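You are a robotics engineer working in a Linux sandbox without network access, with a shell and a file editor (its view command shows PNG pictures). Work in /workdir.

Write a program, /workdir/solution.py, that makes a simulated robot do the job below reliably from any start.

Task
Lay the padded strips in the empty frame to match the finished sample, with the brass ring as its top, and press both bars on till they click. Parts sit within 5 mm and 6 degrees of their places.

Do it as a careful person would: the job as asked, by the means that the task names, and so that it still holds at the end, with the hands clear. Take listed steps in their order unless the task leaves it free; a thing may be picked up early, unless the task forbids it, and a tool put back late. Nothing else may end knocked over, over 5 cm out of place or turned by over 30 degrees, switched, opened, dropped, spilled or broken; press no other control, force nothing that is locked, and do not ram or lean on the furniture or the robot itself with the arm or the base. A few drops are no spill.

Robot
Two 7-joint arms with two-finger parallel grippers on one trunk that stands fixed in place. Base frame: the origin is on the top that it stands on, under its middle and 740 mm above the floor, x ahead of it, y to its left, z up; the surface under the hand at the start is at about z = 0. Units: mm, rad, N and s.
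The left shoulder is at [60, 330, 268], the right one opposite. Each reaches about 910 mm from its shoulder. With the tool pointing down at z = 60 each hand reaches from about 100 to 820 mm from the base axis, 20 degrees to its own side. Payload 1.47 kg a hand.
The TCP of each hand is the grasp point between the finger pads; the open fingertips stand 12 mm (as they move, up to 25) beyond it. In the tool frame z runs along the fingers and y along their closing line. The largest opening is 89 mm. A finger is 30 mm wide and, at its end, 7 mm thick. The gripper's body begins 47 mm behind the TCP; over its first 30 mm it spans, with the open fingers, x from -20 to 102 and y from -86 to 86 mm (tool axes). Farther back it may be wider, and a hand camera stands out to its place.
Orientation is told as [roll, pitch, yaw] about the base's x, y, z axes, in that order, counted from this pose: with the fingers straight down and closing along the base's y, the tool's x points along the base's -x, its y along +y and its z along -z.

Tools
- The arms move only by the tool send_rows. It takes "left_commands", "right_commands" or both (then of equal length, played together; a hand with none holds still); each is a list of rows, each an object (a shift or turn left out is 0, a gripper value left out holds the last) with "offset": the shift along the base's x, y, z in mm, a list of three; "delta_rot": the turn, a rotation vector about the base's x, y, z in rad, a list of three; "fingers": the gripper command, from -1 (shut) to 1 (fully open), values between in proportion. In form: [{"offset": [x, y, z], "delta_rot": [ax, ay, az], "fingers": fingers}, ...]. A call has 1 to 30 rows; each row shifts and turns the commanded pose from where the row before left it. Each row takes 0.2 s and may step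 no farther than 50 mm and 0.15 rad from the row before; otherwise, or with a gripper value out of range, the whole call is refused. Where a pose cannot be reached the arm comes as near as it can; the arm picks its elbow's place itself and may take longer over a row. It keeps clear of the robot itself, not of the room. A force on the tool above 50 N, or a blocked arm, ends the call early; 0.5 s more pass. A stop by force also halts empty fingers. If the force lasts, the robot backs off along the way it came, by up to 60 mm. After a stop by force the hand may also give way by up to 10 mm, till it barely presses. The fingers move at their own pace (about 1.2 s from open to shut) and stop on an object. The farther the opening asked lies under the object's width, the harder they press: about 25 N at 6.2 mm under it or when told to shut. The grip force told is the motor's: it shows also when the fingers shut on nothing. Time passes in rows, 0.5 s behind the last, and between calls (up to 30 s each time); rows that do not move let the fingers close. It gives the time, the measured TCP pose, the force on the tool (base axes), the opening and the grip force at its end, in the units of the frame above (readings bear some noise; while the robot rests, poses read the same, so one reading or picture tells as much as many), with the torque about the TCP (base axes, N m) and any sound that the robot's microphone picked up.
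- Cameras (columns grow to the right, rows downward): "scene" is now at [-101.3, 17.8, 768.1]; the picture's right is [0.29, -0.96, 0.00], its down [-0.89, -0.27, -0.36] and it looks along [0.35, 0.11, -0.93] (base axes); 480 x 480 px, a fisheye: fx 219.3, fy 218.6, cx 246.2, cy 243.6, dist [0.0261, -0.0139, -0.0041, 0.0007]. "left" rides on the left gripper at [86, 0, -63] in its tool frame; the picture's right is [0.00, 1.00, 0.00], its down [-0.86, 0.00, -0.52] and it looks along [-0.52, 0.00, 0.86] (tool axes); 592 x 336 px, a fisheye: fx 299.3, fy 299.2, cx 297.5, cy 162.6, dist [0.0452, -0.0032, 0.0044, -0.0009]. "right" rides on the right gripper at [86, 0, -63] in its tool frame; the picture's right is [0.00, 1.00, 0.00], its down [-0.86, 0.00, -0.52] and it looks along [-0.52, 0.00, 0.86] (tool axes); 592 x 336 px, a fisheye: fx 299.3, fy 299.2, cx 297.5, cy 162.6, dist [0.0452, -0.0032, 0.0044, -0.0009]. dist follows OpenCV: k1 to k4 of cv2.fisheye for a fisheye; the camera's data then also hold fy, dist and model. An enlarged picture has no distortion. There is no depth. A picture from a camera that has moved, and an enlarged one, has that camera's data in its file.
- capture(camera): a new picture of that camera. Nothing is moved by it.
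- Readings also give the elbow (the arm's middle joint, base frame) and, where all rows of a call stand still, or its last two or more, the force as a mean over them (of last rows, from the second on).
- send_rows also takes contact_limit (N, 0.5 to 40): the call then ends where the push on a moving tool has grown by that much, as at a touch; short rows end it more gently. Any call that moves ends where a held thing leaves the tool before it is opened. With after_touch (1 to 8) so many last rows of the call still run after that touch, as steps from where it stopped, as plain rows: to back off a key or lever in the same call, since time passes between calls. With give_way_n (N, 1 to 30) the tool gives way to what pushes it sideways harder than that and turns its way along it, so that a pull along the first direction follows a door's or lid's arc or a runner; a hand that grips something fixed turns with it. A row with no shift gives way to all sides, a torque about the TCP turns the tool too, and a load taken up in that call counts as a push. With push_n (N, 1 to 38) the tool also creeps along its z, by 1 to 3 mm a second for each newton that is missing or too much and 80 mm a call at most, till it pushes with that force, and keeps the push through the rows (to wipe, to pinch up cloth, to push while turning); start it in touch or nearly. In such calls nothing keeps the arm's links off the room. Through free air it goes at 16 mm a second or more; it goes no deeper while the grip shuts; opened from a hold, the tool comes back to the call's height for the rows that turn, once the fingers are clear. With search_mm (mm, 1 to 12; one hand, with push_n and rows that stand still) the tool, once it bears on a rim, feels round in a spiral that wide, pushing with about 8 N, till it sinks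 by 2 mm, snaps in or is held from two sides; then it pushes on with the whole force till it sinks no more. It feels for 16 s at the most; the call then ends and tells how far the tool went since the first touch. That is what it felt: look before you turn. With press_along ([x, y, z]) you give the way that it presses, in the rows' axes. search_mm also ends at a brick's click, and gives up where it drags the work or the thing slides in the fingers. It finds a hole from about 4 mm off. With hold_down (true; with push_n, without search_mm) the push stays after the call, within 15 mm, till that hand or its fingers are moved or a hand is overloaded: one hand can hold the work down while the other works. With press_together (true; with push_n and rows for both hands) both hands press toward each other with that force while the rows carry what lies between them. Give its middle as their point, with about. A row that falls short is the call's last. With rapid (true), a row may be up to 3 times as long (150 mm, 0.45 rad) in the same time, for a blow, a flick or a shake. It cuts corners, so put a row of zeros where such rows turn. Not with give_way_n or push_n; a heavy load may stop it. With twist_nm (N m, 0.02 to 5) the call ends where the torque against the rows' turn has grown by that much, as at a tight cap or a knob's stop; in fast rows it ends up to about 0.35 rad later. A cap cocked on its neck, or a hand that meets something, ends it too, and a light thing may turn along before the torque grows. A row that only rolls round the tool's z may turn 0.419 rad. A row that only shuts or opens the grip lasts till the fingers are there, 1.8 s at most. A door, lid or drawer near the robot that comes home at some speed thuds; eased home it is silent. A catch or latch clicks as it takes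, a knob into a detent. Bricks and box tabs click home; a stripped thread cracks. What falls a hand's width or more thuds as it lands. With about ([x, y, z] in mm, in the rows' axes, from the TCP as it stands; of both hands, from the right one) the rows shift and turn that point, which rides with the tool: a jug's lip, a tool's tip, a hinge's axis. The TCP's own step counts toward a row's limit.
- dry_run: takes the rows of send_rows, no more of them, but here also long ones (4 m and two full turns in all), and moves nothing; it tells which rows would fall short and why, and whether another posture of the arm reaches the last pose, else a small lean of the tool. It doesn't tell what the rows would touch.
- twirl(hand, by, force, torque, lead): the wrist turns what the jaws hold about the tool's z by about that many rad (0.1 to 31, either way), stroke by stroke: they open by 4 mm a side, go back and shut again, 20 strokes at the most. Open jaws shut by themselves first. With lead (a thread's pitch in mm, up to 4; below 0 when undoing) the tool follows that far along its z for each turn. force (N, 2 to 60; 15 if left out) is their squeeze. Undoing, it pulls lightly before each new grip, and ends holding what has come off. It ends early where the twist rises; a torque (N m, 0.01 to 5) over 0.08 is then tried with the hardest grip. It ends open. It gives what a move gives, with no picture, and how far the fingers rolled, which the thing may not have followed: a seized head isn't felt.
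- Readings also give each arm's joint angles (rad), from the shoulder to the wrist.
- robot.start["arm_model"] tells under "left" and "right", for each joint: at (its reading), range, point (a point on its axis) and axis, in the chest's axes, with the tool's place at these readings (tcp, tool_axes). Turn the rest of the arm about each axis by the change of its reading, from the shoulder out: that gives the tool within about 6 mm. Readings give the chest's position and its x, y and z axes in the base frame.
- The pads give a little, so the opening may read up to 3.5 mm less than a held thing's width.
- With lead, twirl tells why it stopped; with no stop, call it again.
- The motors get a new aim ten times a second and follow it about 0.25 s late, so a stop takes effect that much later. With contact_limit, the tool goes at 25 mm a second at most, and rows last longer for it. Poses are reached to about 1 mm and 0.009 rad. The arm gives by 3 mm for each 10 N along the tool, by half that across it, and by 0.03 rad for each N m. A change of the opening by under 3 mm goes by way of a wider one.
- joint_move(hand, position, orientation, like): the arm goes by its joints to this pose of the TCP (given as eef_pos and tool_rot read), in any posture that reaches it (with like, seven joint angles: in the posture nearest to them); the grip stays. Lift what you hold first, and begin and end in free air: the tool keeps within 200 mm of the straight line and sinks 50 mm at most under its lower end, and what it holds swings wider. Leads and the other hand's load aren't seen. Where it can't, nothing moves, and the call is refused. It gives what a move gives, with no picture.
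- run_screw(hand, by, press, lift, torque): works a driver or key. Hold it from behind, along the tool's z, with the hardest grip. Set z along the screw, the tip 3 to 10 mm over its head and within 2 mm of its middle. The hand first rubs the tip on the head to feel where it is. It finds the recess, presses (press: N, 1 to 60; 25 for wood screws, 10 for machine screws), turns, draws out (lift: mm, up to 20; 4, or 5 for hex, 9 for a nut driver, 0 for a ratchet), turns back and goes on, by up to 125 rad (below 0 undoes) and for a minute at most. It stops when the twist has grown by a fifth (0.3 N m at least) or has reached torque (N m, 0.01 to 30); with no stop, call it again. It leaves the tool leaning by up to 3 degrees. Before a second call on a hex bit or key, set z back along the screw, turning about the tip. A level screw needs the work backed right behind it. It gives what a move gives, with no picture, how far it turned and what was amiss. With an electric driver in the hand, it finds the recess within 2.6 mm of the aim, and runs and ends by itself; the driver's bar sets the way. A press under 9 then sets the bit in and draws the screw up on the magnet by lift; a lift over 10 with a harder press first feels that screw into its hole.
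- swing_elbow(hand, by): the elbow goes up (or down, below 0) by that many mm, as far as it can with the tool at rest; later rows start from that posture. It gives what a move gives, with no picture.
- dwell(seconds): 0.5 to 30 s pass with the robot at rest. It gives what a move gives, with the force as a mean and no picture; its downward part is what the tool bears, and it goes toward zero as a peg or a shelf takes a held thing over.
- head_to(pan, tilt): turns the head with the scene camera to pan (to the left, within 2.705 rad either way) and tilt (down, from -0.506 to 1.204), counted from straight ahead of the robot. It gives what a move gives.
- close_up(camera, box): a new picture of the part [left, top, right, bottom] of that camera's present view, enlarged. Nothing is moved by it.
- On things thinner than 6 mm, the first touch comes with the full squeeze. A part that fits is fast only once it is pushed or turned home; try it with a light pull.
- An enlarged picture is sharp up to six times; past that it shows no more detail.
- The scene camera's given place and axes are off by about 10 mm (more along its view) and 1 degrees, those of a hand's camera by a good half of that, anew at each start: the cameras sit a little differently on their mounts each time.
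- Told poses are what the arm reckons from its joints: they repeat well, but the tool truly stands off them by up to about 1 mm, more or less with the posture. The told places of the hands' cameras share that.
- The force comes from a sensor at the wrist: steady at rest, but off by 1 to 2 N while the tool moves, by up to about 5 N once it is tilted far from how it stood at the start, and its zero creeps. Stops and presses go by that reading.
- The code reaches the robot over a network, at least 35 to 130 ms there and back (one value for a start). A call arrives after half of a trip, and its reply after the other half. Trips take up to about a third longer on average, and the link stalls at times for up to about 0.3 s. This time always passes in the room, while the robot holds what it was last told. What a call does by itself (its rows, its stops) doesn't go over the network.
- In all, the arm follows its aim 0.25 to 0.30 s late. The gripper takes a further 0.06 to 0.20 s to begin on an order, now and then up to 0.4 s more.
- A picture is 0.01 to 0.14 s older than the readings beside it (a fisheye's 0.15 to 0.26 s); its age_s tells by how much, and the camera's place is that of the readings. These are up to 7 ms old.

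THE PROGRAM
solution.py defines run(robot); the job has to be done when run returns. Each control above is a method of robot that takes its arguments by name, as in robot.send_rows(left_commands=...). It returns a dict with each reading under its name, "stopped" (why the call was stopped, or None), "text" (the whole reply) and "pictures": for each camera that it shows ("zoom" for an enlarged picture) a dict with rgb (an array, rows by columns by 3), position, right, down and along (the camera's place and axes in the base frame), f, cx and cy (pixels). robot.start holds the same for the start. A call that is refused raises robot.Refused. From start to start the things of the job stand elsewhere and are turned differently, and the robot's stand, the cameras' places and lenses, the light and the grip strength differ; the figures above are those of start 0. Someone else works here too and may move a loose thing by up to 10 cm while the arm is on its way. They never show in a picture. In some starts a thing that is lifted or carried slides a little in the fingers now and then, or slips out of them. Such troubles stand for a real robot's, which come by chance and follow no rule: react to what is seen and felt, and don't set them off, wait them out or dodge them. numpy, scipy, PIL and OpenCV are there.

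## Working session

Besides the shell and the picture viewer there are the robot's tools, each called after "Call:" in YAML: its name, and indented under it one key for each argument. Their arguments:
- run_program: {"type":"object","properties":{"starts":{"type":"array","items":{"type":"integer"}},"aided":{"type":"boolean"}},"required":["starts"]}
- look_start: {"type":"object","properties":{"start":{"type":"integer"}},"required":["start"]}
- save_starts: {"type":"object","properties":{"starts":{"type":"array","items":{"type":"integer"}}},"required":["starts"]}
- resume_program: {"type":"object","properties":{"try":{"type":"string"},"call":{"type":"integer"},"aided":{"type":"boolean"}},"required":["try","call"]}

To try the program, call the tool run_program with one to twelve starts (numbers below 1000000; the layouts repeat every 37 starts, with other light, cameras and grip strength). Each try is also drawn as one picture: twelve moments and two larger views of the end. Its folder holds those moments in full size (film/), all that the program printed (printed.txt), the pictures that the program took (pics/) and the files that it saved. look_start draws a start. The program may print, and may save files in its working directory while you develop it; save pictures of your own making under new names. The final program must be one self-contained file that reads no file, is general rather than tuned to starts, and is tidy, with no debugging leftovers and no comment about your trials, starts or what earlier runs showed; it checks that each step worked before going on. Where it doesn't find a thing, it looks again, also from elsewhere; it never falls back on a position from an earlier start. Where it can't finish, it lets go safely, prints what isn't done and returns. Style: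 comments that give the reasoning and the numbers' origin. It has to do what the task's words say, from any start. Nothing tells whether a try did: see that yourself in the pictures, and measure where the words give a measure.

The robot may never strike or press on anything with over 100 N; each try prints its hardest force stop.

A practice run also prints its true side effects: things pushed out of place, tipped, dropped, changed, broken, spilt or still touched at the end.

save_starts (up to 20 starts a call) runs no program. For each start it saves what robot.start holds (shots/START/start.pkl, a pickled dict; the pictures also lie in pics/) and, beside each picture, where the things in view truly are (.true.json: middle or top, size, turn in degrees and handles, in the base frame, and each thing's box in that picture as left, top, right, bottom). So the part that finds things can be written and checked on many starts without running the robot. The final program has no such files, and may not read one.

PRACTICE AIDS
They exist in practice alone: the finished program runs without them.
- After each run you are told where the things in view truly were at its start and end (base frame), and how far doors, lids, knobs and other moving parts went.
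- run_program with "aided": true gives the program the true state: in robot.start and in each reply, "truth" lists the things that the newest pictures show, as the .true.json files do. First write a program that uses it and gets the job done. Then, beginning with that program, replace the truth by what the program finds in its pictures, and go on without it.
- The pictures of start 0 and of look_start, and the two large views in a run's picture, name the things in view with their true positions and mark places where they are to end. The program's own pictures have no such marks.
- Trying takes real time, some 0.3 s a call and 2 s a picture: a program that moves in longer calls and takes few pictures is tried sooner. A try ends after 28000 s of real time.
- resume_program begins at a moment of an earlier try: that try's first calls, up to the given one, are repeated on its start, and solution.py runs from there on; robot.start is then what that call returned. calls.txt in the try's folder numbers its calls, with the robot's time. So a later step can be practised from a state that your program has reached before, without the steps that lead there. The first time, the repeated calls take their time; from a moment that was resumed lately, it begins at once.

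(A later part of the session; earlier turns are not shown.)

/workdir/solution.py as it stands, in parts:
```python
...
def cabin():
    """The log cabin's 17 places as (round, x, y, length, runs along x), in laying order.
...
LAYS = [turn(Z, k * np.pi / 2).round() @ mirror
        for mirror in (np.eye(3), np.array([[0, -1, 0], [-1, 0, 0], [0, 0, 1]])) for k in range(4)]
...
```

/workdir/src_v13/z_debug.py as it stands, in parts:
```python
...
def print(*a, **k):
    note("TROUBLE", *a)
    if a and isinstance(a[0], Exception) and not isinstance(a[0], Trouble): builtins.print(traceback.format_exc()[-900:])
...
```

Call:
run_program:
  starts: [264,265,266,267,268,269,270,271,272,273,274,275]

```text
start 264: the program ran to its end; ended at 1140 s after 766 calls; force stops 0; side effects: none; picture: runs/056_start264/film.png
truly, at the start (base frame, mm): patchwork frame middle [372.0, 224.0, 11.0], turned -89.0 degrees; long padded strip middle [230.0, 642.0, 17.0], turned 86.0 degrees; short padded strip middle [173.0, 405.0, 9.0], turned -94.0 degrees; short padded strip middle [293.0, 582.0, 17.0], turned -90.0 degrees; short padded strip middle [137.0, 616.0, 9.0], turned 154.0 degrees; long padded strip middle [341.0, 562.0, 17.0], turned -90.0 degrees; short padded strip middle [162.0, 217.0, 9.0], turned 65.0 degrees; short padded strip middle [389.0, 582.0, 17.0], turned -90.0 degrees; long padded strip middle [427.0, 404.0, 17.0], turned 117.0 degrees; short padded strip middle [437.0, 552.0, 17.0], turned -90.0 degrees; padded square middle [586.0, 394.0, 9.0], turned -87.0 degrees; short padded strip middle [199.0, 1.0, 15.0], turned 52.0 degrees; long padded strip middle [168.0, -262.0, 9.0], turned 48.0 degrees; long padded strip middle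 [293.0, -8.0, 17.0], turned -90.0 degrees; short padded strip middle [163.0, -133.0, 9.0], turned 108.0 degrees; long padded strip middle [525.0, -138.0, 15.0], turned -111.0 degrees
truly, at the end (base frame, mm): patchwork frame middle [319.0, 220.0, 11.0], turned -89.0 degrees; long padded strip middle [390.0, 221.0, 15.0], turned -89.0 degrees; short padded strip middle [305.0, 153.0, 15.0], turned -179.0 degrees; short padded strip middle [293.0, 265.0, 15.0], turned 1.0 degrees; long padded strip middle [218.0, 208.0, 15.0], turned -89.0 degrees; short padded strip middle [293.0, 245.0, 15.0], turned 1.0 degrees; short padded strip middle [293.0, 285.0, 15.0], turned 1.0 degrees; long padded strip middle [258.0, 208.0, 15.0], turned 90.0 degrees; short padded strip middle [305.0, 133.0, 15.0], turned -179.0 degrees; padded square middle [303.0, 219.0, 15.0], turned -89.0 degrees; short padded strip middle [293.0, 306.0, 15.0], turned 1.0 degrees; long padded strip middle [277.0, 209.0, 15.0], turned 91.0 degrees; long padded strip middle [370.0, 220.0, 15.0], turned -89.0 degrees; short padded strip middle [304.0, 173.0, 15.0], turned -179.0 degrees; long padded strip middle [237.0, 208.0, 15.0], turned -89.0 degrees; long padded strip middle [349.0, 219.0, 15.0], turned 91.0 degrees
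All strips are laid and both bars are on.

start 265: the program ran to its end; ended at 867 s after 635 calls; force stops 0; side effects: none; picture: runs/056_start265/film.png
truly, at the start (base frame, mm): patchwork frame middle [382.0, -170.0, 11.0], turned -90.0 degrees; long padded strip middle [157.0, 125.0, 14.0], turned -1.0 degrees; short padded strip middle [260.0, 227.0, 17.0], turned -179.0 degrees; short padded strip middle [138.0, 176.0, 9.0], turned -177.0 degrees; short padded strip middle [150.0, 47.0, 9.0], turned -155.0 degrees; long padded strip middle [347.0, 172.0, 17.0], turned -91.0 degrees; short padded strip middle [177.0, -219.0, 9.0], turned -25.0 degrees; short padded strip middle [409.0, 203.0, 17.0], turned 116.0 degrees; long padded strip middle [121.0, -78.0, 9.0], turned 171.0 degrees; short padded strip middle [302.0, 135.0, 17.0], turned 88.0 degrees; padded square middle [415.0, 27.0, 17.0], turned -8.0 degrees; short padded strip middle [241.0, -660.0, 14.0], turned 80.0 degrees; long padded strip middle [179.0, -396.0, 9.0], turned 128.0 degrees; long padded strip middle [527.0, -463.0, 14.0], turned -76.0 degrees; short padded strip middle [448.0, -658.0, 9.0], turned 140.0 degrees; long padded strip middle [272.0, -372.0, 17.0], turned 101.0 degrees
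truly, at the end (base frame, mm): patchwork frame middle [381.0, -171.0, 11.0], turned -89.0 degrees; long padded strip middle [452.0, -170.0, 15.0], turned -89.0 degrees; short padded strip middle [366.0, -198.0, 15.0], turned -179.0 degrees; short padded strip middle [366.0, -239.0, 15.0], turned -179.0 degrees; short padded strip middle [355.0, -127.0, 15.0], turned -179.0 degrees; long padded strip middle [280.0, -184.0, 15.0], turned -89.0 degrees; short padded strip middle [355.0, -147.0, 15.0], turned 1.0 degrees; short padded strip middle [355.0, -107.0, 15.0], turned 1.0 degrees; long padded strip middle [320.0, -184.0, 15.0], turned 91.0 degrees; short padded strip middle [366.0, -258.0, 15.0], turned 1.0 degrees; padded square middle [365.0, -173.0, 15.0], turned 1.0 degrees; short padded strip middle [354.0, -87.0, 15.0], turned -179.0 degrees; long padded strip middle [340.0, -184.0, 15.0], turned 91.0 degrees; long padded strip middle [431.0, -172.0, 15.0], turned -89.0 degrees; short padded strip middle [366.0, -219.0, 15.0], turned -179.0 degrees; long padded strip middle [300.0, -183.0, 15.0], turned 91.0 degrees
All strips are laid and both bars are on.

start 266: the program ran to its end; ended at 962 s after 661 calls; force stops 0; side effects: none; picture: runs/056_start266/film.png
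truly, at the start (base frame, mm): patchwork frame middle [354.0, -278.0, 11.0], turned -88.0 degrees; long padded strip middle [193.0, -47.0, 9.0], turned -89.0 degrees; short padded strip middle [142.0, -258.0, 9.0], turned 152.0 degrees; short padded strip middle [279.0, 150.0, 17.0], turned 72.0 degrees; short padded strip middle [140.0, -12.0, 9.0], turned -84.0 degrees; long padded strip middle [341.0, 62.0, 17.0], turned -90.0 degrees; short padded strip middle [260.0, 35.0, 17.0], turned 12.0 degrees; short padded strip middle [389.0, 82.0, 17.0], turned -90.0 degrees; long padded strip middle [245.0, -78.0, 17.0], turned 105.0 degrees; short padded strip middle [638.0, -78.0, 9.0], turned -137.0 degrees; padded square middle [419.0, -61.0, 17.0], turned 13.0 degrees; short padded strip middle [274.0, -500.0, 17.0], turned -62.0 degrees; long padded strip middle [373.0, -449.0, 17.0], turned 54.0 degrees; long padded strip middle [335.0, -731.0, 15.0], turned -98.0 degrees; short padded strip middle [168.0, -436.0, 9.0], turned -43.0 degrees; long padded strip middle [153.0, -558.0, 9.0], turned -48.0 degrees
truly, at the end (base frame, mm): patchwork frame middle [353.0, -279.0, 11.0], turned -88.0 degrees; long padded strip middle [424.0, -277.0, 15.0], turned -88.0 degrees; short padded strip middle [339.0, -306.0, 15.0], turned -177.0 degrees; short padded strip middle [340.0, -347.0, 15.0], turned 2.0 degrees; short padded strip middle [326.0, -235.0, 15.0], turned -178.0 degrees; long padded strip middle [251.0, -293.0, 15.0], turned -88.0 degrees; short padded strip middle [327.0, -255.0, 15.0], turned -178.0 degrees; short padded strip middle [325.0, -215.0, 15.0], turned -178.0 degrees; long padded strip middle [292.0, -293.0, 15.0], turned 92.0 degrees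; short padded strip middle [340.0, -366.0, 15.0], turned -178.0 degrees; padded square middle [337.0, -281.0, 15.0], turned 2.0 degrees; short padded strip middle [325.0, -194.0, 15.0], turned 1.0 degrees; long padded strip middle [312.0, -292.0, 15.0], turned 92.0 degrees; long padded strip middle [403.0, -278.0, 15.0], turned -88.0 degrees; short padded strip middle [339.0, -327.0, 15.0], turned -178.0 degrees; long padded strip middle [271.0, -293.0, 15.0], turned 92.0 degrees
All strips are laid and both bars are on.

start 267: the program ran to its end; ended at 1174 s after 775 calls; force stops 0; side effects: none; picture: runs/056_start267/film.png
truly, at the start (base frame, mm): patchwork frame middle [367.0, 137.0, 11.0], turned -89.0 degrees; long padded strip middle [241.0, 458.0, 17.0], turned -87.0 degrees; short padded strip middle [280.0, 267.0, 10.0], turned -9.0 degrees; short padded strip middle [287.0, 490.0, 17.0], turned -87.0 degrees; short padded strip middle [294.0, 356.0, 17.0], turned -87.0 degrees; long padded strip middle [433.0, 448.0, 17.0], turned -83.0 degrees; short padded strip middle [442.0, 576.0, 17.0], turned 7.0 degrees; long padded strip middle [176.0, 87.0, 9.0], turned -124.0 degrees; short padded strip middle [381.0, 415.0, 17.0], turned 96.0 degrees; padded square middle [153.0, 329.0, 9.0], turned -52.0 degrees; short padded strip middle [217.0, -80.0, 16.0], turned -98.0 degrees; long padded strip middle [481.0, 5.0, 10.0], turned 178.0 degrees; long padded strip middle [347.0, -230.0, 17.0], turned 147.0 degrees; short padded strip middle [404.0, -333.0, 10.0], turned -160.0 degrees; long padded strip middle [89.0, 3.0, 9.0], turned 103.0 degrees; long padded strip middle [291.0, -386.0, 9.0], turned 48.0 degrees
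truly, at the end (base frame, mm): patchwork frame middle [366.0, 137.0, 11.0], turned -89.0 degrees; long padded strip middle [437.0, 138.0, 15.0], turned -89.0 degrees; short padded strip middle [351.0, 70.0, 15.0], turned -179.0 degrees; short padded strip middle [340.0, 182.0, 15.0], turned -180.0 degrees; long padded strip middle [264.0, 125.0, 15.0], turned -89.0 degrees; short padded strip middle [339.0, 162.0, 15.0], turned 1.0 degrees; short padded strip middle [339.0, 202.0, 15.0], turned 0.0 degrees; long padded strip middle [304.0, 125.0, 15.0], turned -89.0 degrees; short padded strip middle [352.0, 50.0, 15.0], turned 1.0 degrees; padded square middle [351.0, 136.0, 15.0], turned -90.0 degrees; short padded strip middle [340.0, 223.0, 15.0], turned 1.0 degrees; long padded strip middle [324.0, 125.0, 15.0], turned 90.0 degrees; long padded strip middle [416.0, 137.0, 15.0], turned -89.0 degrees; short padded strip middle [351.0, 90.0, 15.0], turned -179.0 degrees; long padded strip middle [284.0, 126.0, 15.0], turned 91.0 degrees; long padded strip middle [396.0, 137.0, 15.0], turned 91.0 degrees
the views of the white piece of 172 mm don't agree
the fingers shut to 18.0 mm on the cream piece of 72 mm
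All strips are laid and both bars are on.

start 268: the program ran to its end; ended at 1051 s after 723 calls; force stops 0; side effects: none; picture: runs/056_start268/film.png
truly, at the start (base frame, mm): patchwork frame middle [347.0, -171.0, 11.0], turned -94.0 degrees; long padded strip middle [245.0, 152.0, 17.0], turned -90.0 degrees; short padded strip middle [96.0, -167.0, 9.0], turned -113.0 degrees; short padded strip middle [397.0, 11.0, 17.0], turned -31.0 degrees; short padded strip middle [621.0, 97.0, 9.0], turned 150.0 degrees; long padded strip middle [325.0, 147.0, 17.0], turned 106.0 degrees; short padded strip middle [562.0, -9.0, 9.0], turned 82.0 degrees; short padded strip middle [389.0, 182.0, 17.0], turned -90.0 degrees; long padded strip middle [122.0, 50.0, 9.0], turned -106.0 degrees; short padded strip middle [437.0, 152.0, 17.0], turned -90.0 degrees; padded square middle [630.0, 174.0, 9.0], turned 8.0 degrees; short padded strip middle [248.0, -437.0, 17.0], turned -89.0 degrees; long padded strip middle [156.0, -443.0, 9.0], turned -12.0 degrees; long padded strip middle [131.0, -562.0, 9.0], turned 101.0 degrees; short padded strip middle [579.0, -386.0, 9.0], turned 77.0 degrees; long padded strip middle [303.0, -666.0, 14.0], turned 109.0 degrees
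truly, at the end (base frame, mm): patchwork frame middle [289.0, -153.0, 11.0], turned -94.0 degrees; long padded strip middle [359.0, -157.0, 15.0], turned -93.0 degrees; short padded strip middle [271.0, -179.0, 15.0], turned 176.0 degrees; short padded strip middle [269.0, -219.0, 15.0], turned -4.0 degrees; short padded strip middle [266.0, -106.0, 15.0], turned 176.0 degrees; long padded strip middle [187.0, -157.0, 15.0], turned 86.0 degrees; short padded strip middle [265.0, -126.0, 15.0], turned -4.0 degrees; short padded strip middle [267.0, -86.0, 15.0], turned 176.0 degrees; long padded strip middle [226.0, -160.0, 15.0], turned -93.0 degrees; short padded strip middle [268.0, -238.0, 15.0], turned 176.0 degrees; padded square middle [273.0, -153.0, 15.0], turned 86.0 degrees; short padded strip middle [269.0, -66.0, 15.0], turned -4.0 degrees; long padded strip middle [246.0, -162.0, 15.0], turned 86.0 degrees; long padded strip middle [339.0, -157.0, 15.0], turned -94.0 degrees; short padded strip middle [270.0, -199.0, 15.0], turned 176.0 degrees; long padded strip middle [206.0, -158.0, 15.0], turned -94.0 degrees
the left arm fell short: stopped in row 8 (left hand): the held thing left the tool; the commanded pose is now the measured one
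All strips are laid and both bars are on.

start 269: the program ran to its end; ended at 951 s after 664 calls; force stops 0; side effects: none; picture: runs/056_start269/film.png
truly, at the start (base frame, mm): patchwork frame middle [383.0, -165.0, 11.0], turned -88.0 degrees; long padded strip middle [299.0, 31.0, 17.0], turned -7.0 degrees; short padded strip middle [289.0, 211.0, 17.0], turned 86.0 degrees; short padded strip middle [274.0, 276.0, 9.0], turned 180.0 degrees; short padded strip middle [139.0, 47.0, 9.0], turned -75.0 degrees; long padded strip middle [341.0, 162.0, 17.0], turned -90.0 degrees; short padded strip middle [667.0, 5.0, 9.0], turned -43.0 degrees; short padded strip middle [389.0, 182.0, 17.0], turned -90.0 degrees; long padded strip middle [570.0, 190.0, 9.0], turned -13.0 degrees; short padded strip middle [437.0, 152.0, 17.0], turned -90.0 degrees; padded square middle [110.0, -81.0, 9.0], turned -128.0 degrees; short padded strip middle [217.0, -409.0, 16.0], turned 103.0 degrees; long padded strip middle [151.0, -583.0, 9.0], turned 138.0 degrees; long padded strip middle [207.0, -147.0, 9.0], turned 87.0 degrees; short padded strip middle [44.0, -452.0, 9.0], turned -48.0 degrees; long padded strip middle [459.0, -339.0, 17.0], turned 152.0 degrees
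truly, at the end (base frame, mm): patchwork frame middle [382.0, -167.0, 11.0], turned -88.0 degrees; long padded strip middle [453.0, -164.0, 15.0], turned -88.0 degrees; short padded strip middle [367.0, -195.0, 15.0], turned 2.0 degrees; short padded strip middle [369.0, -234.0, 15.0], turned -178.0 degrees; short padded strip middle [354.0, -123.0, 15.0], turned -178.0 degrees; long padded strip middle [281.0, -181.0, 15.0], turned -88.0 degrees; short padded strip middle [354.0, -143.0, 15.0], turned 2.0 degrees; short padded strip middle [353.0, -103.0, 15.0], turned 2.0 degrees; long padded strip middle [320.0, -180.0, 15.0], turned -88.0 degrees; short padded strip middle [369.0, -254.0, 15.0], turned -178.0 degrees; padded square middle [366.0, -169.0, 15.0], turned -178.0 degrees; short padded strip middle [353.0, -82.0, 15.0], turned 2.0 degrees; long padded strip middle [339.0, -179.0, 15.0], turned -88.0 degrees; long padded strip middle [432.0, -165.0, 15.0], turned 92.0 degrees; short padded strip middle [367.0, -215.0, 15.0], turned 2.0 degrees; long padded strip middle [300.0, -181.0, 15.0], turned 92.0 degrees
the right arm was stopped: stopped (right hand): the held thing left the tool; the commanded pose is now the measured one
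the right arm was stopped: stopped (right hand): the held thing left the tool; the commanded pose is now the measured one
the cream piece of 72 mm isn't where it seemed to be
All strips are laid and both bars are on.

start 270: the program ran to its end; ended at 1107 s after 777 calls; force stops 0; side effects: none; picture: runs/056_start270/film.png
truly, at the start (base frame, mm): patchwork frame middle [366.0, 130.0, 11.0], turned -90.0 degrees; long padded strip middle [247.0, 540.0, 17.0], turned 116.0 degrees; short padded strip middle [244.0, 356.0, 17.0], turned 55.0 degrees; short padded strip middle [142.0, 408.0, 9.0], turned 14.0 degrees; short padded strip middle [300.0, 301.0, 17.0], turned 87.0 degrees; long padded strip middle [341.0, 462.0, 17.0], turned -90.0 degrees; short padded strip middle [180.0, 56.0, 9.0], turned 113.0 degrees; short padded strip middle [389.0, 482.0, 17.0], turned -90.0 degrees; long padded strip middle [427.0, 329.0, 17.0], turned 153.0 degrees; short padded strip middle [599.0, 414.0, 9.0], turned 134.0 degrees; padded square middle [201.0, 229.0, 9.0], turned 114.0 degrees; short padded strip middle [181.0, -188.0, 14.0], turned 149.0 degrees; long padded strip middle [240.0, -342.0, 10.0], turned 35.0 degrees; long padded strip middle [563.0, -44.0, 14.0], turned 157.0 degrees; short padded strip middle [293.0, -160.0, 17.0], turned -75.0 degrees; long padded strip middle [386.0, -103.0, 17.0], turned -89.0 degrees
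truly, at the end (base frame, mm): patchwork frame middle [366.0, 130.0, 11.0], turned -90.0 degrees; long padded strip middle [436.0, 131.0, 15.0], turned 90.0 degrees; short padded strip middle [349.0, 63.0, 15.0], turned 0.0 degrees; short padded strip middle [339.0, 175.0, 15.0], turned 0.0 degrees; long padded strip middle [264.0, 119.0, 15.0], turned -90.0 degrees; short padded strip middle [339.0, 155.0, 15.0], turned -180.0 degrees; short padded strip middle [340.0, 195.0, 15.0], turned -180.0 degrees; long padded strip middle [303.0, 119.0, 15.0], turned 90.0 degrees; short padded strip middle [350.0, 44.0, 15.0], turned 0.0 degrees; padded square middle [350.0, 128.0, 15.0], turned 90.0 degrees; short padded strip middle [340.0, 216.0, 15.0], turned -180.0 degrees; long padded strip middle [324.0, 119.0, 15.0], turned 90.0 degrees; long padded strip middle [416.0, 130.0, 15.0], turned 90.0 degrees; short padded strip middle [350.0, 83.0, 15.0], turned 0.0 degrees; long padded strip middle [284.0, 119.0, 15.0], turned -90.0 degrees; long padded strip middle [396.0, 129.0, 15.0], turned -89.0 degrees
the fingers shut to 0.0 mm on the pink piece of 112 mm
the fingers shut to 17.9 mm on the yellow piece of 52 mm
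the teal piece of 192 mm doesn't lie flat in its place: its top is off by 4.0 mm
the right arm fell short: stopped in row 5 (right hand): the held thing left the tool; the commanded pose is now the measured one
All strips are laid and both bars are on.

start 271: the program ran to its end; ended at 949 s after 684 calls; force stops 0; side effects: none; picture: runs/056_start271/film.png
truly, at the start (base frame, mm): patchwork frame middle [365.0, 228.0, 11.0], turned -91.0 degrees; long padded strip middle [245.0, 552.0, 17.0], turned -90.0 degrees; short padded strip middle [188.0, 316.0, 9.0], turned 137.0 degrees; short padded strip middle [293.0, 582.0, 17.0], turned -90.0 degrees; short padded strip middle [174.0, 508.0, 9.0], turned -27.0 degrees; long padded strip middle [341.0, 562.0, 17.0], turned -90.0 degrees; short padded strip middle [367.0, 393.0, 17.0], turned 176.0 degrees; short padded strip middle [379.0, 543.0, 17.0], turned 90.0 degrees; long padded strip middle [169.0, 588.0, 9.0], turned 32.0 degrees; short padded strip middle [437.0, 552.0, 17.0], turned -90.0 degrees; padded square middle [429.0, 394.0, 17.0], turned 153.0 degrees; short padded strip middle [135.0, 152.0, 9.0], turned 146.0 degrees; long padded strip middle [116.0, 31.0, 9.0], turned -124.0 degrees; long padded strip middle [418.0, -251.0, 9.0], turned -162.0 degrees; short padded strip middle [379.0, -90.0, 17.0], turned 153.0 degrees; long padded strip middle [134.0, -88.0, 9.0], turned 125.0 degrees
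truly, at the end (base frame, mm): patchwork frame middle [363.0, 227.0, 11.0], turned -91.0 degrees; long padded strip middle [434.0, 226.0, 15.0], turned -91.0 degrees; short padded strip middle [347.0, 200.0, 15.0], turned -1.0 degrees; short padded strip middle [347.0, 160.0, 15.0], turned 179.0 degrees; short padded strip middle [338.0, 273.0, 15.0], turned -1.0 degrees; long padded strip middle [261.0, 218.0, 15.0], turned -91.0 degrees; short padded strip middle [338.0, 253.0, 15.0], turned 179.0 degrees; short padded strip middle [339.0, 293.0, 15.0], turned -1.0 degrees; long padded strip middle [301.0, 217.0, 15.0], turned -91.0 degrees; short padded strip middle [347.0, 141.0, 15.0], turned 179.0 degrees; padded square middle [347.0, 226.0, 15.0], turned 90.0 degrees; short padded strip middle [338.0, 313.0, 15.0], turned -1.0 degrees; long padded strip middle [321.0, 217.0, 15.0], turned -91.0 degrees; long padded strip middle [414.0, 226.0, 15.0], turned -91.0 degrees; short padded strip middle [346.0, 180.0, 15.0], turned 179.0 degrees; long padded strip middle [282.0, 217.0, 15.0], turned -91.0 degrees
All strips are laid and both bars are on.

start 272: the program ran to its end; ended at 992 s after 663 calls; force stops 0; side effects: none; picture: runs/056_start272/film.png
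truly, at the start (base frame, mm): patchwork frame middle [353.0, -275.0, 11.0], turned -89.0 degrees; long padded strip middle [237.0, 95.0, 17.0], turned -101.0 degrees; short padded strip middle [177.0, 57.0, 9.0], turned 72.0 degrees; short padded strip middle [293.0, 82.0, 17.0], turned -90.0 degrees; short padded strip middle [293.0, -52.0, 17.0], turned -90.0 degrees; long padded strip middle [335.0, -36.0, 17.0], turned 86.0 degrees; short padded strip middle [139.0, -194.0, 9.0], turned -109.0 degrees; short padded strip middle [389.0, 82.0, 17.0], turned -90.0 degrees; long padded strip middle [389.0, -62.0, 17.0], turned -90.0 degrees; short padded strip middle [561.0, 5.0, 9.0], turned 88.0 degrees; padded square middle [439.0, 154.0, 17.0], turned 59.0 degrees; short padded strip middle [270.0, -603.0, 17.0], turned 0.0 degrees; long padded strip middle [275.0, -718.0, 15.0], turned 123.0 degrees; long padded strip middle [394.0, -588.0, 17.0], turned 93.0 degrees; short padded strip middle [147.0, -464.0, 9.0], turned -159.0 degrees; long padded strip middle [117.0, -586.0, 9.0], turned 78.0 degrees
truly, at the end (base frame, mm): patchwork frame middle [353.0, -278.0, 11.0], turned -89.0 degrees; long padded strip middle [423.0, -276.0, 15.0], turned -89.0 degrees; short padded strip middle [337.0, -305.0, 15.0], turned 1.0 degrees; short padded strip middle [337.0, -344.0, 15.0], turned -179.0 degrees; short padded strip middle [326.0, -233.0, 15.0], turned -180.0 degrees; long padded strip middle [251.0, -289.0, 15.0], turned -89.0 degrees; short padded strip middle [326.0, -253.0, 15.0], turned -180.0 degrees; short padded strip middle [326.0, -213.0, 15.0], turned 1.0 degrees; long padded strip middle [291.0, -289.0, 15.0], turned -90.0 degrees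; short padded strip middle [337.0, -364.0, 15.0], turned 1.0 degrees; padded square middle [336.0, -279.0, 15.0], turned 91.0 degrees; short padded strip middle [326.0, -192.0, 15.0], turned 1.0 degrees; long padded strip middle [311.0, -290.0, 15.0], turned -89.0 degrees; long padded strip middle [402.0, -277.0, 15.0], turned 90.0 degrees; short padded strip middle [337.0, -325.0, 15.0], turned -179.0 degrees; long padded strip middle [271.0, -289.0, 15.0], turned -89.0 degrees
All strips are laid and both bars are on.

start 273: the program ran to its end; ended at 1169 s after 793 calls; force stops 0; side effects: none; picture: runs/056_start273/film.png
truly, at the start (base frame, mm): patchwork frame middle [366.0, 230.0, 11.0], turned -90.0 degrees; long padded strip middle [195.0, 547.0, 15.0], turned 136.0 degrees; short padded strip middle [192.0, 345.0, 9.0], turned -98.0 degrees; short padded strip middle [293.0, 582.0, 17.0], turned -90.0 degrees; short padded strip middle [241.0, 437.0, 17.0], turned 6.0 degrees; long padded strip middle [341.0, 562.0, 17.0], turned -90.0 degrees; short padded strip middle [255.0, 361.0, 10.0], turned -179.0 degrees; short padded strip middle [389.0, 582.0, 17.0], turned -90.0 degrees; long padded strip middle [402.0, 407.0, 17.0], turned -90.0 degrees; short padded strip middle [437.0, 552.0, 17.0], turned -90.0 degrees; padded square middle [349.0, 436.0, 17.0], turned 175.0 degrees; short padded strip middle [272.0, -49.0, 17.0], turned -83.0 degrees; long padded strip middle [355.0, -12.0, 17.0], turned 102.0 degrees; long padded strip middle [174.0, 141.0, 9.0], turned -83.0 degrees; short padded strip middle [162.0, -70.0, 9.0], turned -160.0 degrees; long padded strip middle [118.0, -187.0, 9.0], turned -3.0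 degrees
truly, at the end (base frame, mm): patchwork frame middle [365.0, 229.0, 11.0], turned -90.0 degrees; long padded strip middle [436.0, 228.0, 15.0], turned 90.0 degrees; short padded strip middle [348.0, 162.0, 15.0], turned 180.0 degrees; short padded strip middle [339.0, 273.0, 15.0], turned 0.0 degrees; long padded strip middle [263.0, 219.0, 15.0], turned -90.0 degrees; short padded strip middle [340.0, 254.0, 15.0], turned -1.0 degrees; short padded strip middle [339.0, 294.0, 15.0], turned 179.0 degrees; long padded strip middle [303.0, 218.0, 15.0], turned -91.0 degrees; short padded strip middle [349.0, 142.0, 15.0], turned 180.0 degrees; padded square middle [349.0, 227.0, 15.0], turned 90.0 degrees; short padded strip middle [340.0, 315.0, 15.0], turned 0.0 degrees; long padded strip middle [323.0, 218.0, 15.0], turned 89.0 degrees; long padded strip middle [415.0, 228.0, 15.0], turned -90.0 degrees; short padded strip middle [348.0, 182.0, 15.0], turned 180.0 degrees; long padded strip middle [283.0, 218.0, 15.0], turned -91.0 degrees; long padded strip middle [395.0, 228.0, 15.0], turned -90.0 degrees
the views of the pink piece of 112 mm don't agree
the right arm fell short: None
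the fingers shut to 18.0 mm on the green piece of 52 mm
the right arm fell short: None
the right arm fell short: None
the right arm fell short: None
All strips are laid and both bars are on.

start 274: the program ran to its end; ended at 941 s after 674 calls; force stops 0; side effects: none; picture: runs/056_start274/film.png
truly, at the start (base frame, mm): patchwork frame middle [366.0, 180.0, 11.0], turned -90.0 degrees; long padded strip middle [234.0, 506.0, 17.0], turned -90.0 degrees; short padded strip middle [170.0, 270.0, 9.0], turned -120.0 degrees; short padded strip middle [282.0, 537.0, 17.0], turned -90.0 degrees; short padded strip middle [664.0, 437.0, 9.0], turned -14.0 degrees; long padded strip middle [155.0, 425.0, 9.0], turned 79.0 degrees; short padded strip middle [231.0, 664.0, 9.0], turned -136.0 degrees; short padded strip middle [378.0, 537.0, 17.0], turned -90.0 degrees; long padded strip middle [382.0, 353.0, 17.0], turned 9.0 degrees; short padded strip middle [426.0, 507.0, 17.0], turned -90.0 degrees; padded square middle [157.0, 176.0, 9.0], turned 63.0 degrees; short padded strip middle [189.0, -202.0, 14.0], turned -30.0 degrees; long padded strip middle [147.0, 72.0, 9.0], turned -118.0 degrees; long padded strip middle [385.0, -64.0, 17.0], turned -91.0 degrees; short padded strip middle [353.0, -208.0, 17.0], turned 122.0 degrees; long padded strip middle [254.0, -72.0, 17.0], turned -71.0 degrees
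truly, at the end (base frame, mm): patchwork frame middle [366.0, 180.0, 11.0], turned -90.0 degrees; long padded strip middle [436.0, 180.0, 15.0], turned -90.0 degrees; short padded strip middle [350.0, 113.0, 15.0], turned -180.0 degrees; short padded strip middle [340.0, 225.0, 15.0], turned -180.0 degrees; long padded strip middle [264.0, 169.0, 15.0], turned 90.0 degrees; short padded strip middle [340.0, 206.0, 15.0], turned 0.0 degrees; short padded strip middle [340.0, 245.0, 15.0], turned -180.0 degrees; long padded strip middle [303.0, 169.0, 15.0], turned -90.0 degrees; short padded strip middle [350.0, 93.0, 15.0], turned -180.0 degrees; padded square middle [350.0, 179.0, 15.0], turned 0.0 degrees; short padded strip middle [340.0, 266.0, 15.0], turned 180.0 degrees; long padded strip middle [324.0, 168.0, 15.0], turned -90.0 degrees; long padded strip middle [416.0, 179.0, 15.0], turned -90.0 degrees; short padded strip middle [350.0, 133.0, 15.0], turned -179.0 degrees; long padded strip middle [284.0, 169.0, 15.0], turned -90.0 degrees; long padded strip middle [396.0, 179.0, 15.0], turned -90.0 degrees
All strips are laid and both bars are on.

start 275: the program ran to its end; ended at 999 s after 705 calls; force stops 0; side effects: none; picture: runs/056_start275/film.png
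truly, at the start (base frame, mm): patchwork frame middle [366.0, 80.0, 11.0], turned -90.0 degrees; long padded strip middle [169.0, 385.0, 9.0], turned 86.0 degrees; short padded strip middle [202.0, 38.0, 9.0], turned -113.0 degrees; short padded strip middle [302.0, 436.0, 17.0], turned -103.0 degrees; short padded strip middle [303.0, 309.0, 17.0], turned -110.0 degrees; long padded strip middle [371.0, 440.0, 17.0], turned -89.0 degrees; short padded strip middle [581.0, 215.0, 9.0], turned -174.0 degrees; short padded strip middle [419.0, 461.0, 17.0], turned -89.0 degrees; long padded strip middle [423.0, 317.0, 17.0], turned -89.0 degrees; short padded strip middle [468.0, 432.0, 17.0], turned -89.0 degrees; padded square middle [194.0, 231.0, 9.0], turned -172.0 degrees; short padded strip middle [402.0, -163.0, 17.0], turned 103.0 degrees; long padded strip middle [378.0, -321.0, 17.0], turned 119.0 degrees; long padded strip middle [154.0, -414.0, 9.0], turned 12.0 degrees; short padded strip middle [300.0, -388.0, 13.0], turned 73.0 degrees; long padded strip middle [212.0, -121.0, 16.0], turned -131.0 degrees
truly, at the end (base frame, mm): patchwork frame middle [407.0, 128.0, 11.0], turned -89.0 degrees; long padded strip middle [476.0, 130.0, 15.0], turned 91.0 degrees; short padded strip middle [391.0, 100.0, 15.0], turned -179.0 degrees; short padded strip middle [392.0, 61.0, 15.0], turned -179.0 degrees; short padded strip middle [380.0, 173.0, 15.0], turned -179.0 degrees; long padded strip middle [305.0, 115.0, 15.0], turned -89.0 degrees; short padded strip middle [380.0, 153.0, 15.0], turned -179.0 degrees; short padded strip middle [379.0, 193.0, 15.0], turned -179.0 degrees; long padded strip middle [345.0, 116.0, 15.0], turned -89.0 degrees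; short padded strip middle [392.0, 41.0, 15.0], turned -179.0 degrees; padded square middle [391.0, 126.0, 15.0], turned 92.0 degrees; short padded strip middle [379.0, 213.0, 15.0], turned -179.0 degrees; long padded strip middle [365.0, 116.0, 15.0], turned 91.0 degrees; long padded strip middle [456.0, 129.0, 15.0], turned 91.0 degrees; short padded strip middle [392.0, 81.0, 15.0], turned -179.0 degrees; long padded strip middle [325.0, 116.0, 15.0], turned -89.0 degrees
the fingers shut to 18.0 mm on the green piece of 72 mm
All strips are laid and both bars are on.
```

```bash
cd /workdir && cat ends.py && python3 ends.py 056 && ls runs/056_start264 && cmp solution.py runs/056_start264/solution.py && echo same; grep -n "def cabin" -B3 -A22 solution.py
```

```text
import sys,glob,os,cv2,numpy as np
ims=[]
for run in sorted(glob.glob(f'runs/{sys.argv[1]}_start*')):
    f=sorted(glob.glob(run+'/film/*.png'))[-1]
    im=cv2.imread(f)
    # crop round the most saturated area
    hsv=cv2.cvtColor(im,cv2.COLOR_BGR2HSV).astype(np.float32)
    m=((hsv[...,1]>90)&((hsv[...,0]>35)&(hsv[...,0]<135))&(hsv[...,2]>40)).astype(np.float32)
    y,x=np.unravel_index(cv2.GaussianBlur(m,(0,0),30).argmax(),m.shape)
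    s=im.shape[0]//7
    c=np.pad(im,((s,s),(s,s),(0,0)))[y:y+2*s,x:x+2*s]
    c=cv2.resize(c,(440,440),interpolation=cv2.INTER_CUBIC)
    cv2.putText(c,run.split('start')[1],(5,25),0,0.9,(0,255,255),2); ims.append(c)
print(im.shape)
ims+=[ims[0]*0]*(-len(ims)%4)
cv2.imwrite('v/a.png',np.vstack([np.hstack(ims[i:i+4]) for i in range(0,len(ims),4)]))
(400, 640, 3)
calls.txt
film
film.png
pics
printed.txt
solution.py
same
1338-
1339-# ---------------------------------------------------------------------------- the sample
1340-
1341:def cabin():
1342-    """The log cabin's 17 places as (round, x, y, length, runs along x), in laying order.
1343-
1344-    Each round is an L of a short and a long strip; they go round the middle on alternate
1345-    corners. The order works from the corner at (+x, -y) to the opposite one, so that each
1346-    piece can be slid toward +x and -y against others or the rails.
1347-    """
1348-    inward, outward = [], []
1349-    for k in range(4):
1350-        side, off = SQUARE + 2 * WIDE * k, (SQUARE + WIDE) / 2 + WIDE * k
1351-        inward = [(2 * k + 1, WIDE / 2, -off, side + WIDE, True),
1352-                  (2 * k + 1, off, 0, side, False)] + inward
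1353-        outward += [(2 * k + 2, -off, -WIDE / 2, side + WIDE, False),
1354-                    (2 * k + 2, 0, off, side + 2 * WIDE, True)]
1355-    return inward + [(0, 0, 0, SQUARE, True)] + outward
1356-
1357-
1358-# The eight ways in which that pattern can lie in a square: turned and mirrored.
1359-LAYS = [turn(Z, k * np.pi / 2).round() @ mirror
1360-        for mirror in (np.eye(3), np.array([[0, -1, 0], [-1, 0, 0], [0, 0, 1]])) for k in range(4)]
1361-
1362-
1363-def find_sample(view):
```

View /workdir/v/a.png

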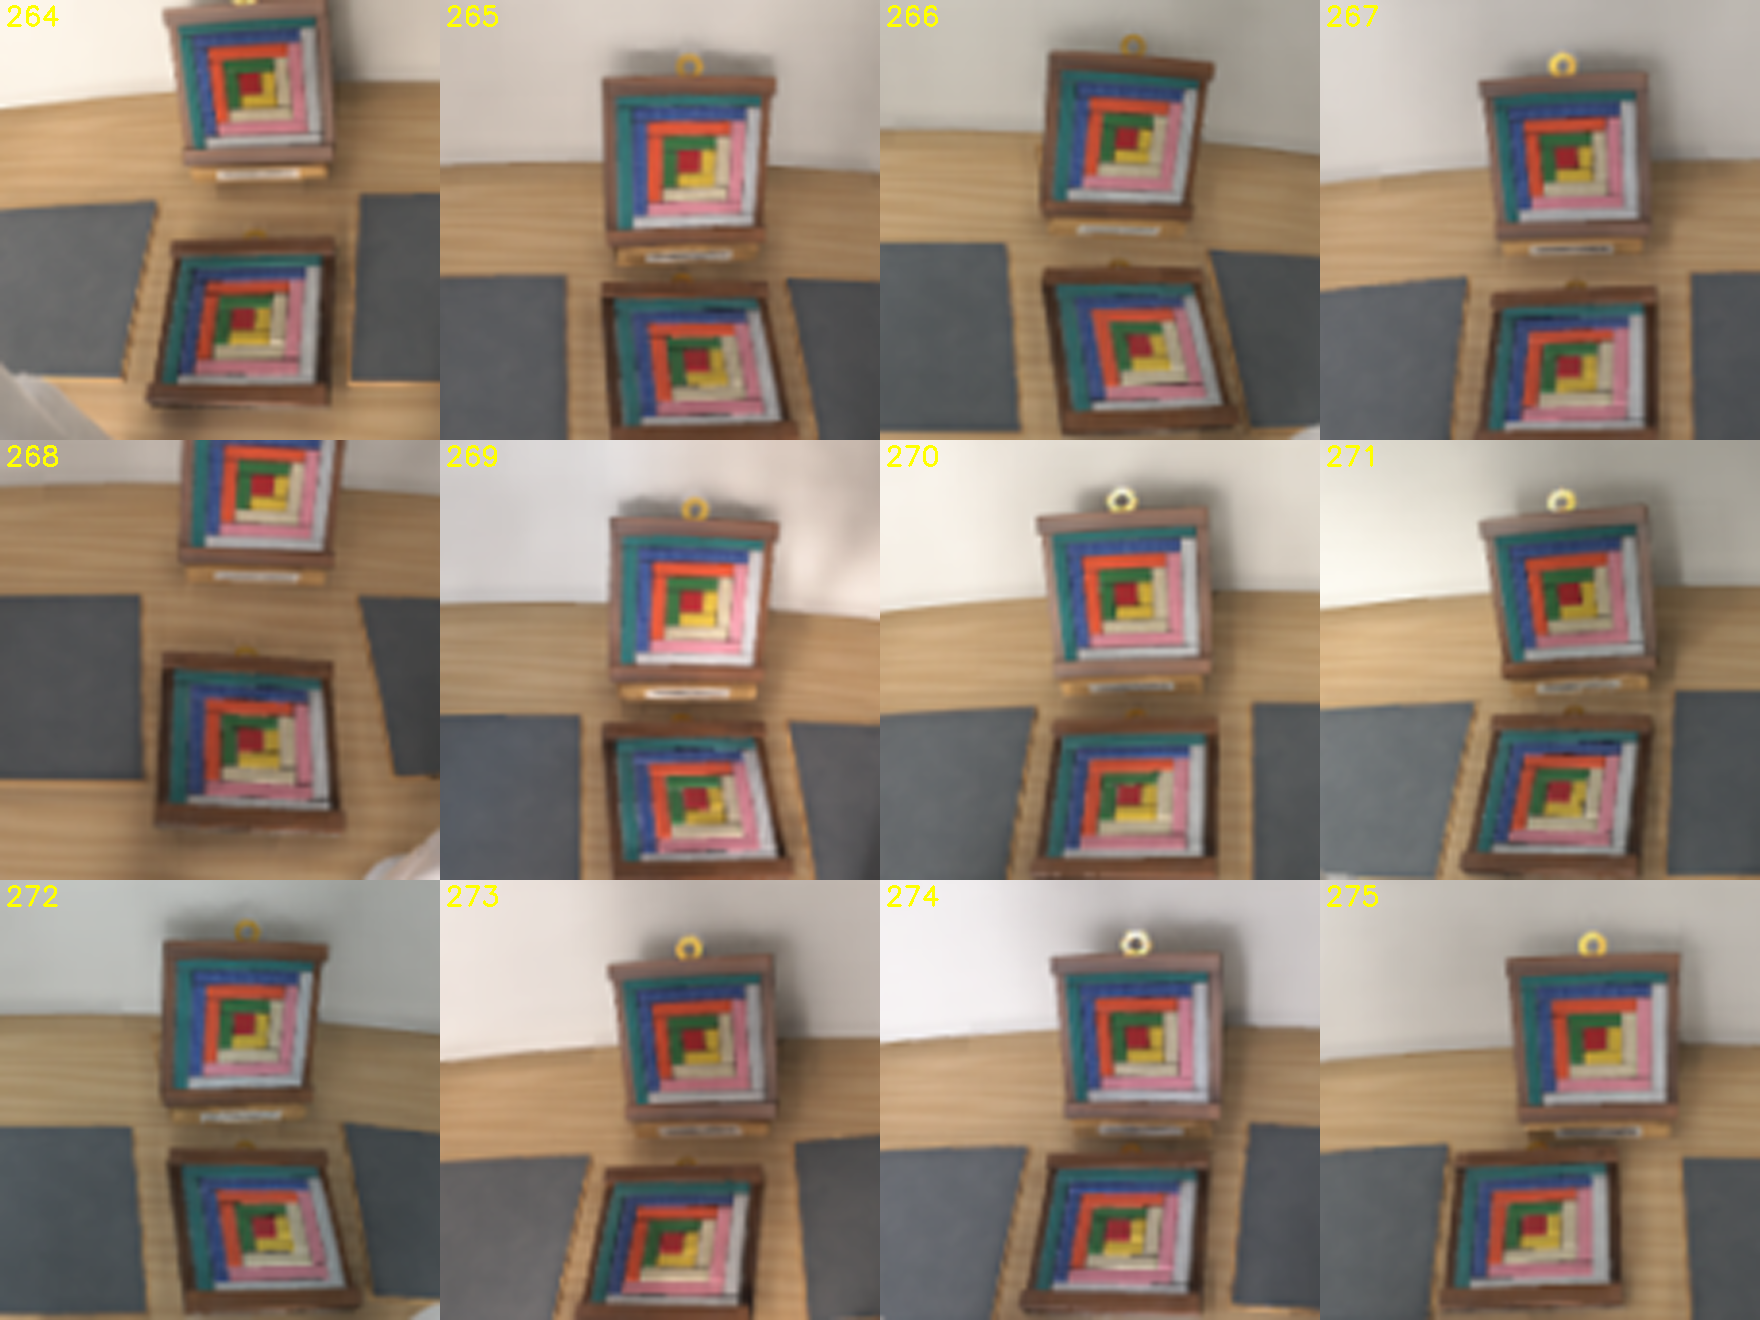

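```bash
cd /workdir && cat > /tmp/meas.py <<'EOF'
import numpy as np, sys
sys.path.insert(0,'/workdir')
from solution import cabin, LAYS
T={
264:"319 220 -89;390 221 -89;305 153 -179;293 265 1;218 208 -89;293 245 1;293 285 1;258 208 90;305 133 -179;303 219 -89;293 306 1;277 209 91;370 220 -89;304 173 -179;237 208 -89;349 219 91",
265:"381 -171 -89;452 -170 -89;366 -198 -179;366 -239 -179;355 -127 -179;280 -184 -89;355 -147 1;355 -107 1;320 -184 91;366 -258 1;365 -173 1;354 -87 -179;340 -184 91;431 -172 -89;366 -219 -179;300 -183 91",
266:"353 -279 -88;424 -277 -88;339 -306 -177;340 -347 2;326 -235 -178;251 -293 -88;327 -255 -178;325 -215 -178;292 -293 92;340 -366 -178;337 -281 2;325 -194 1;312 -292 92;403 -278 -88;339 -327 -178;271 -293 92",
267:"366 137 -89;437 138 -89;351 70 -179;340 182 -180;264 125 -89;339 162 1;339 202 0;304 125 -89;352 50 1;351 136 -90;340 223 1;324 125 90;416 137 -89;351 90 -179;284 126 91;396 137 91",
268:"289 -153 -94;359 -157 -93;271 -179 176;269 -219 -4;266 -106 176;187 -157 86;265 -126 -4;267 -86 176;226 -160 -93;268 -238 176;273 -153 86;269 -66 -4;246 -162 86;339 -157 -94;270 -199 176;206 -158 -94",
269:"382 -167 -88;453 -164 -88;367 -195 2;369 -234 -178;354 -123 -178;281 -181 -88;354 -143 2;353 -103 2;320 -180 -88;369 -254 -178;366 -169 -178;353 -82 2;339 -179 -88;432 -165 92;367 -215 2;300 -181 92",
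270:"366 130 -90;436 131 90;349 63 0;339 175 0;264 119 -90;339 155 -180;340 195 -180;303 119 90;350 44 0;350 128 90;340 216 -180;324 119 90;416 130 90;350 83 0;284 119 -90;396 129 -89",
271:"363 227 -91;434 226 -91;347 200 -1;347 160 179;338 273 -1;261 218 -91;338 253 179;339 293 -1;301 217 -91;347 141 179;347 226 90;338 313 -1;321 217 -91;414 226 -91;346 180 179;282 217 -91",
272:"353 -278 -89;423 -276 -89;337 -305 1;337 -344 -179;326 -233 -180;251 -289 -89;326 -253 -180;326 -213 1;291 -289 -90;337 -364 1;336 -279 91;326 -192 1;311 -290 -89;402 -277 90;337 -325 -179;271 -289 -89",
273:"365 229 -90;436 228 90;348 162 180;339 273 0;263 219 -90;340 254 -1;339 294 179;303 218 -91;349 142 180;349 227 90;340 315 0;323 218 89;415 228 -90;348 182 180;283 218 -91;395 228 -90",
274:"366 180 -90;436 180 -90;350 113 -180;340 225 -180;264 169 90;340 206 0;340 245 -180;303 169 -90;350 93 -180;350 179 0;340 266 180;324 168 -90;416 179 -90;350 133 -179;284 169 -90;396 179 -90",
275:"407 128 -89;476 130 91;391 100 -179;392 61 -179;380 173 -179;305 115 -89;380 153 -179;379 193 -179;345 116 -89;392 41 -179;391 126 92;379 213 -179;365 116 91;456 129 91;392 81 -179;325 116 -89"}
for s,t in T.items():
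    a=np.array([[float(v) for v in r.split()] for r in t.split(';')]); f,p=a[0],a[1:]
    th=np.radians(f[2]); R=np.array([[np.cos(th),-np.sin(th)],[np.sin(th),np.cos(th)]])
    # the told middle of the frame includes its ring: the field's middle lies 16 mm from it
    q=(p[:,:2]-f[:2])@R+(0,16)
    best=min((max(np.linalg.norm(q[:,None]-np.array([(L@(x,y,0))[:2] for n,x,y,l,ax in cabin()]),axis=2).min(1)),k) for k,L in enumerate(LAYS))
    print(s,'worst place error %.1f mm'%best[0],'lay',best[1],'worst turn',np.abs((p[:,2]-f[2]+45)%90-45).max())
EOF
python3 /tmp/meas.py; sed -n 1,5p runs/056_start273/calls.txt; grep -c . runs/056_start273/calls.txt; grep -n -i -E "short|stop" runs/056_start273/calls.txt | head; ls runs/056_start264/film
```

```text
264 worst place error 1.6 mm lay 0 worst turn 1.0
265 worst place error 2.4 mm lay 0 worst turn 0.0
266 worst place error 1.9 mm lay 0 worst turn 1.0
267 worst place error 1.6 mm lay 0 worst turn 1.0
268 worst place error 2.0 mm lay 0 worst turn 1.0
269 worst place error 1.6 mm lay 0 worst turn 0.0
270 worst place error 2.0 mm lay 0 worst turn 1.0
271 worst place error 1.8 mm lay 0 worst turn 1.0
272 worst place error 1.5 mm lay 0 worst turn 1.0
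273 worst place error 2.0 mm lay 0 worst turn 1.0
274 worst place error 2.0 mm lay 0 worst turn 1.0
275 worst place error 1.8 mm lay 0 worst turn 1.0
1 4.0 s joint_move
2 7.4 s joint_move
3 8.6 s head_to
4 9.7 s dwell
5 9.7 s capture
793
00_0s.png
01_34s.png
02_82s.png
03_122s.png
04_174s.png
05_276s.png
06_382s.png
07_583s.png
08_682s.png
09_798s.png
10_983s.png
11_1140s.png
```

View /workdir/runs/056_start275/film.png

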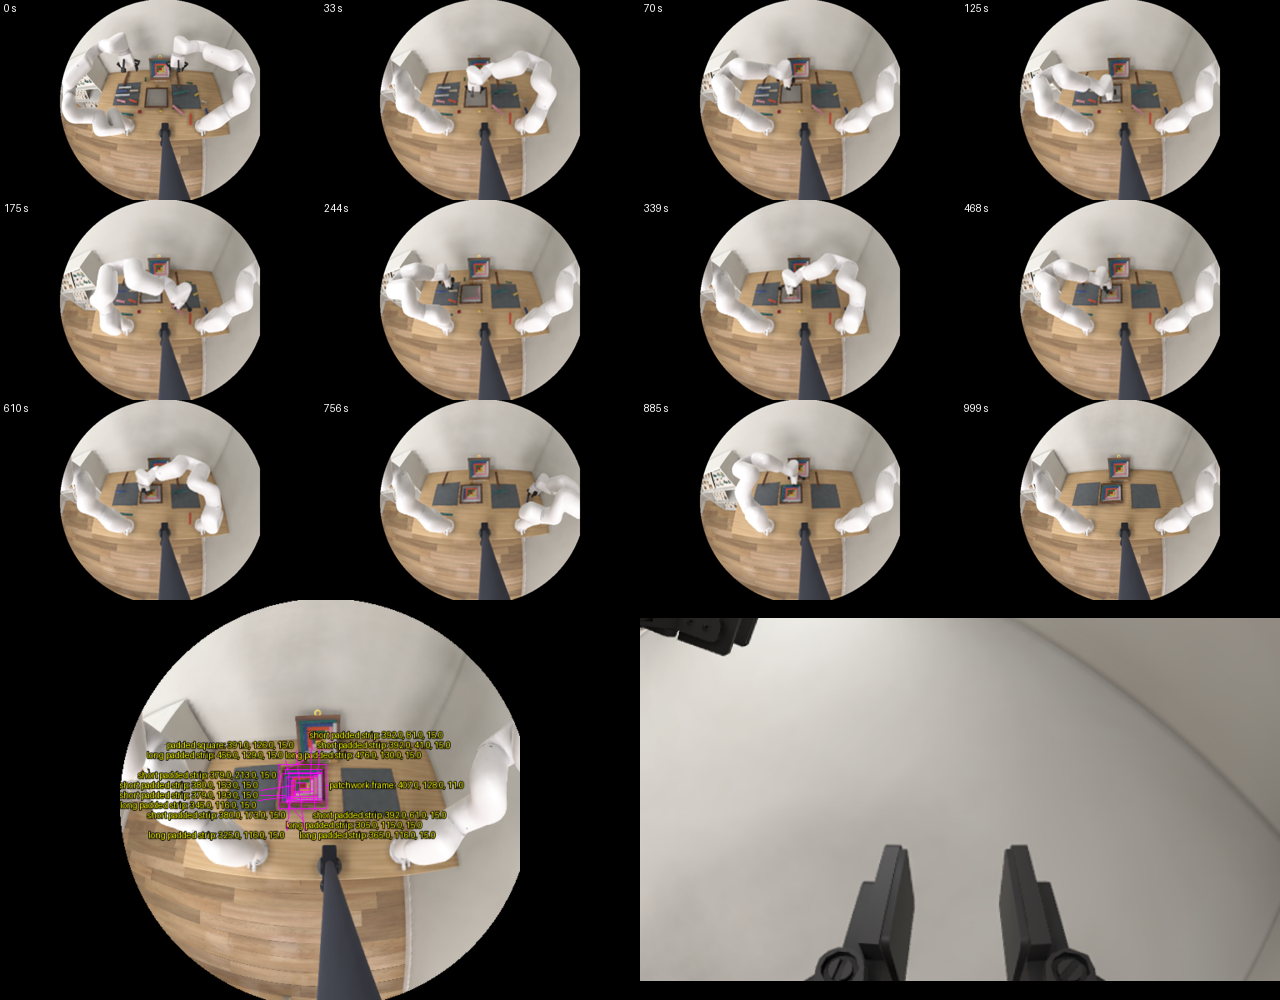

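```bash
cd /workdir && cat > /tmp/fr.py <<'EOF'
import glob,cv2,numpy as np
rows=[]
for s in (264,268,275):
    fs=sorted(glob.glob(f'runs/056_start{s}/film/*.png'))[:6]
    ims=[]
    for f in fs:
        im=cv2.imread(f)[110:280,200:440]
        im=cv2.resize(im,None,fx=1.3,fy=1.3,interpolation=cv2.INTER_CUBIC)
        cv2.putText(im,f'{s} '+f.split('_')[-1][:-4],(5,18),0,0.6,(0,0,255),2); ims.append(im)
    rows.append(np.hstack(ims))
cv2.imwrite('v/b.png',np.vstack(rows))
EOF
python3 /tmp/fr.py; cat runs/056_start273/printed.txt; awk '{print $4}' runs/056_start273/calls.txt | sort | uniq -c; ls runs/056_start273/pics | wc -l; ls runs/056_start273/pics | head -20
```

```text
the views of the pink piece of 112 mm don't agree
the right arm fell short: None
the fingers shut to 18.0 mm on the green piece of 52 mm
the right arm fell short: None
the right arm fell short: None
the right arm fell short: None
All strips are laid and both bars are on.
    101 capture
     13 close_up
    101 dwell
      1 head_to
    156 joint_move
    421 send_rows
234
000_left.json
000_left.png
000_right.json
000_right.png
000_scene.json
000_scene.png
006_scene.json
006_scene.png
007_zoom.json
007_zoom.png
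008_zoom.json
008_zoom.png
009_zoom.json
009_zoom.png
010_zoom.json
010_zoom.png
015_right.json
015_right.png
018_right.json
018_right.png
```

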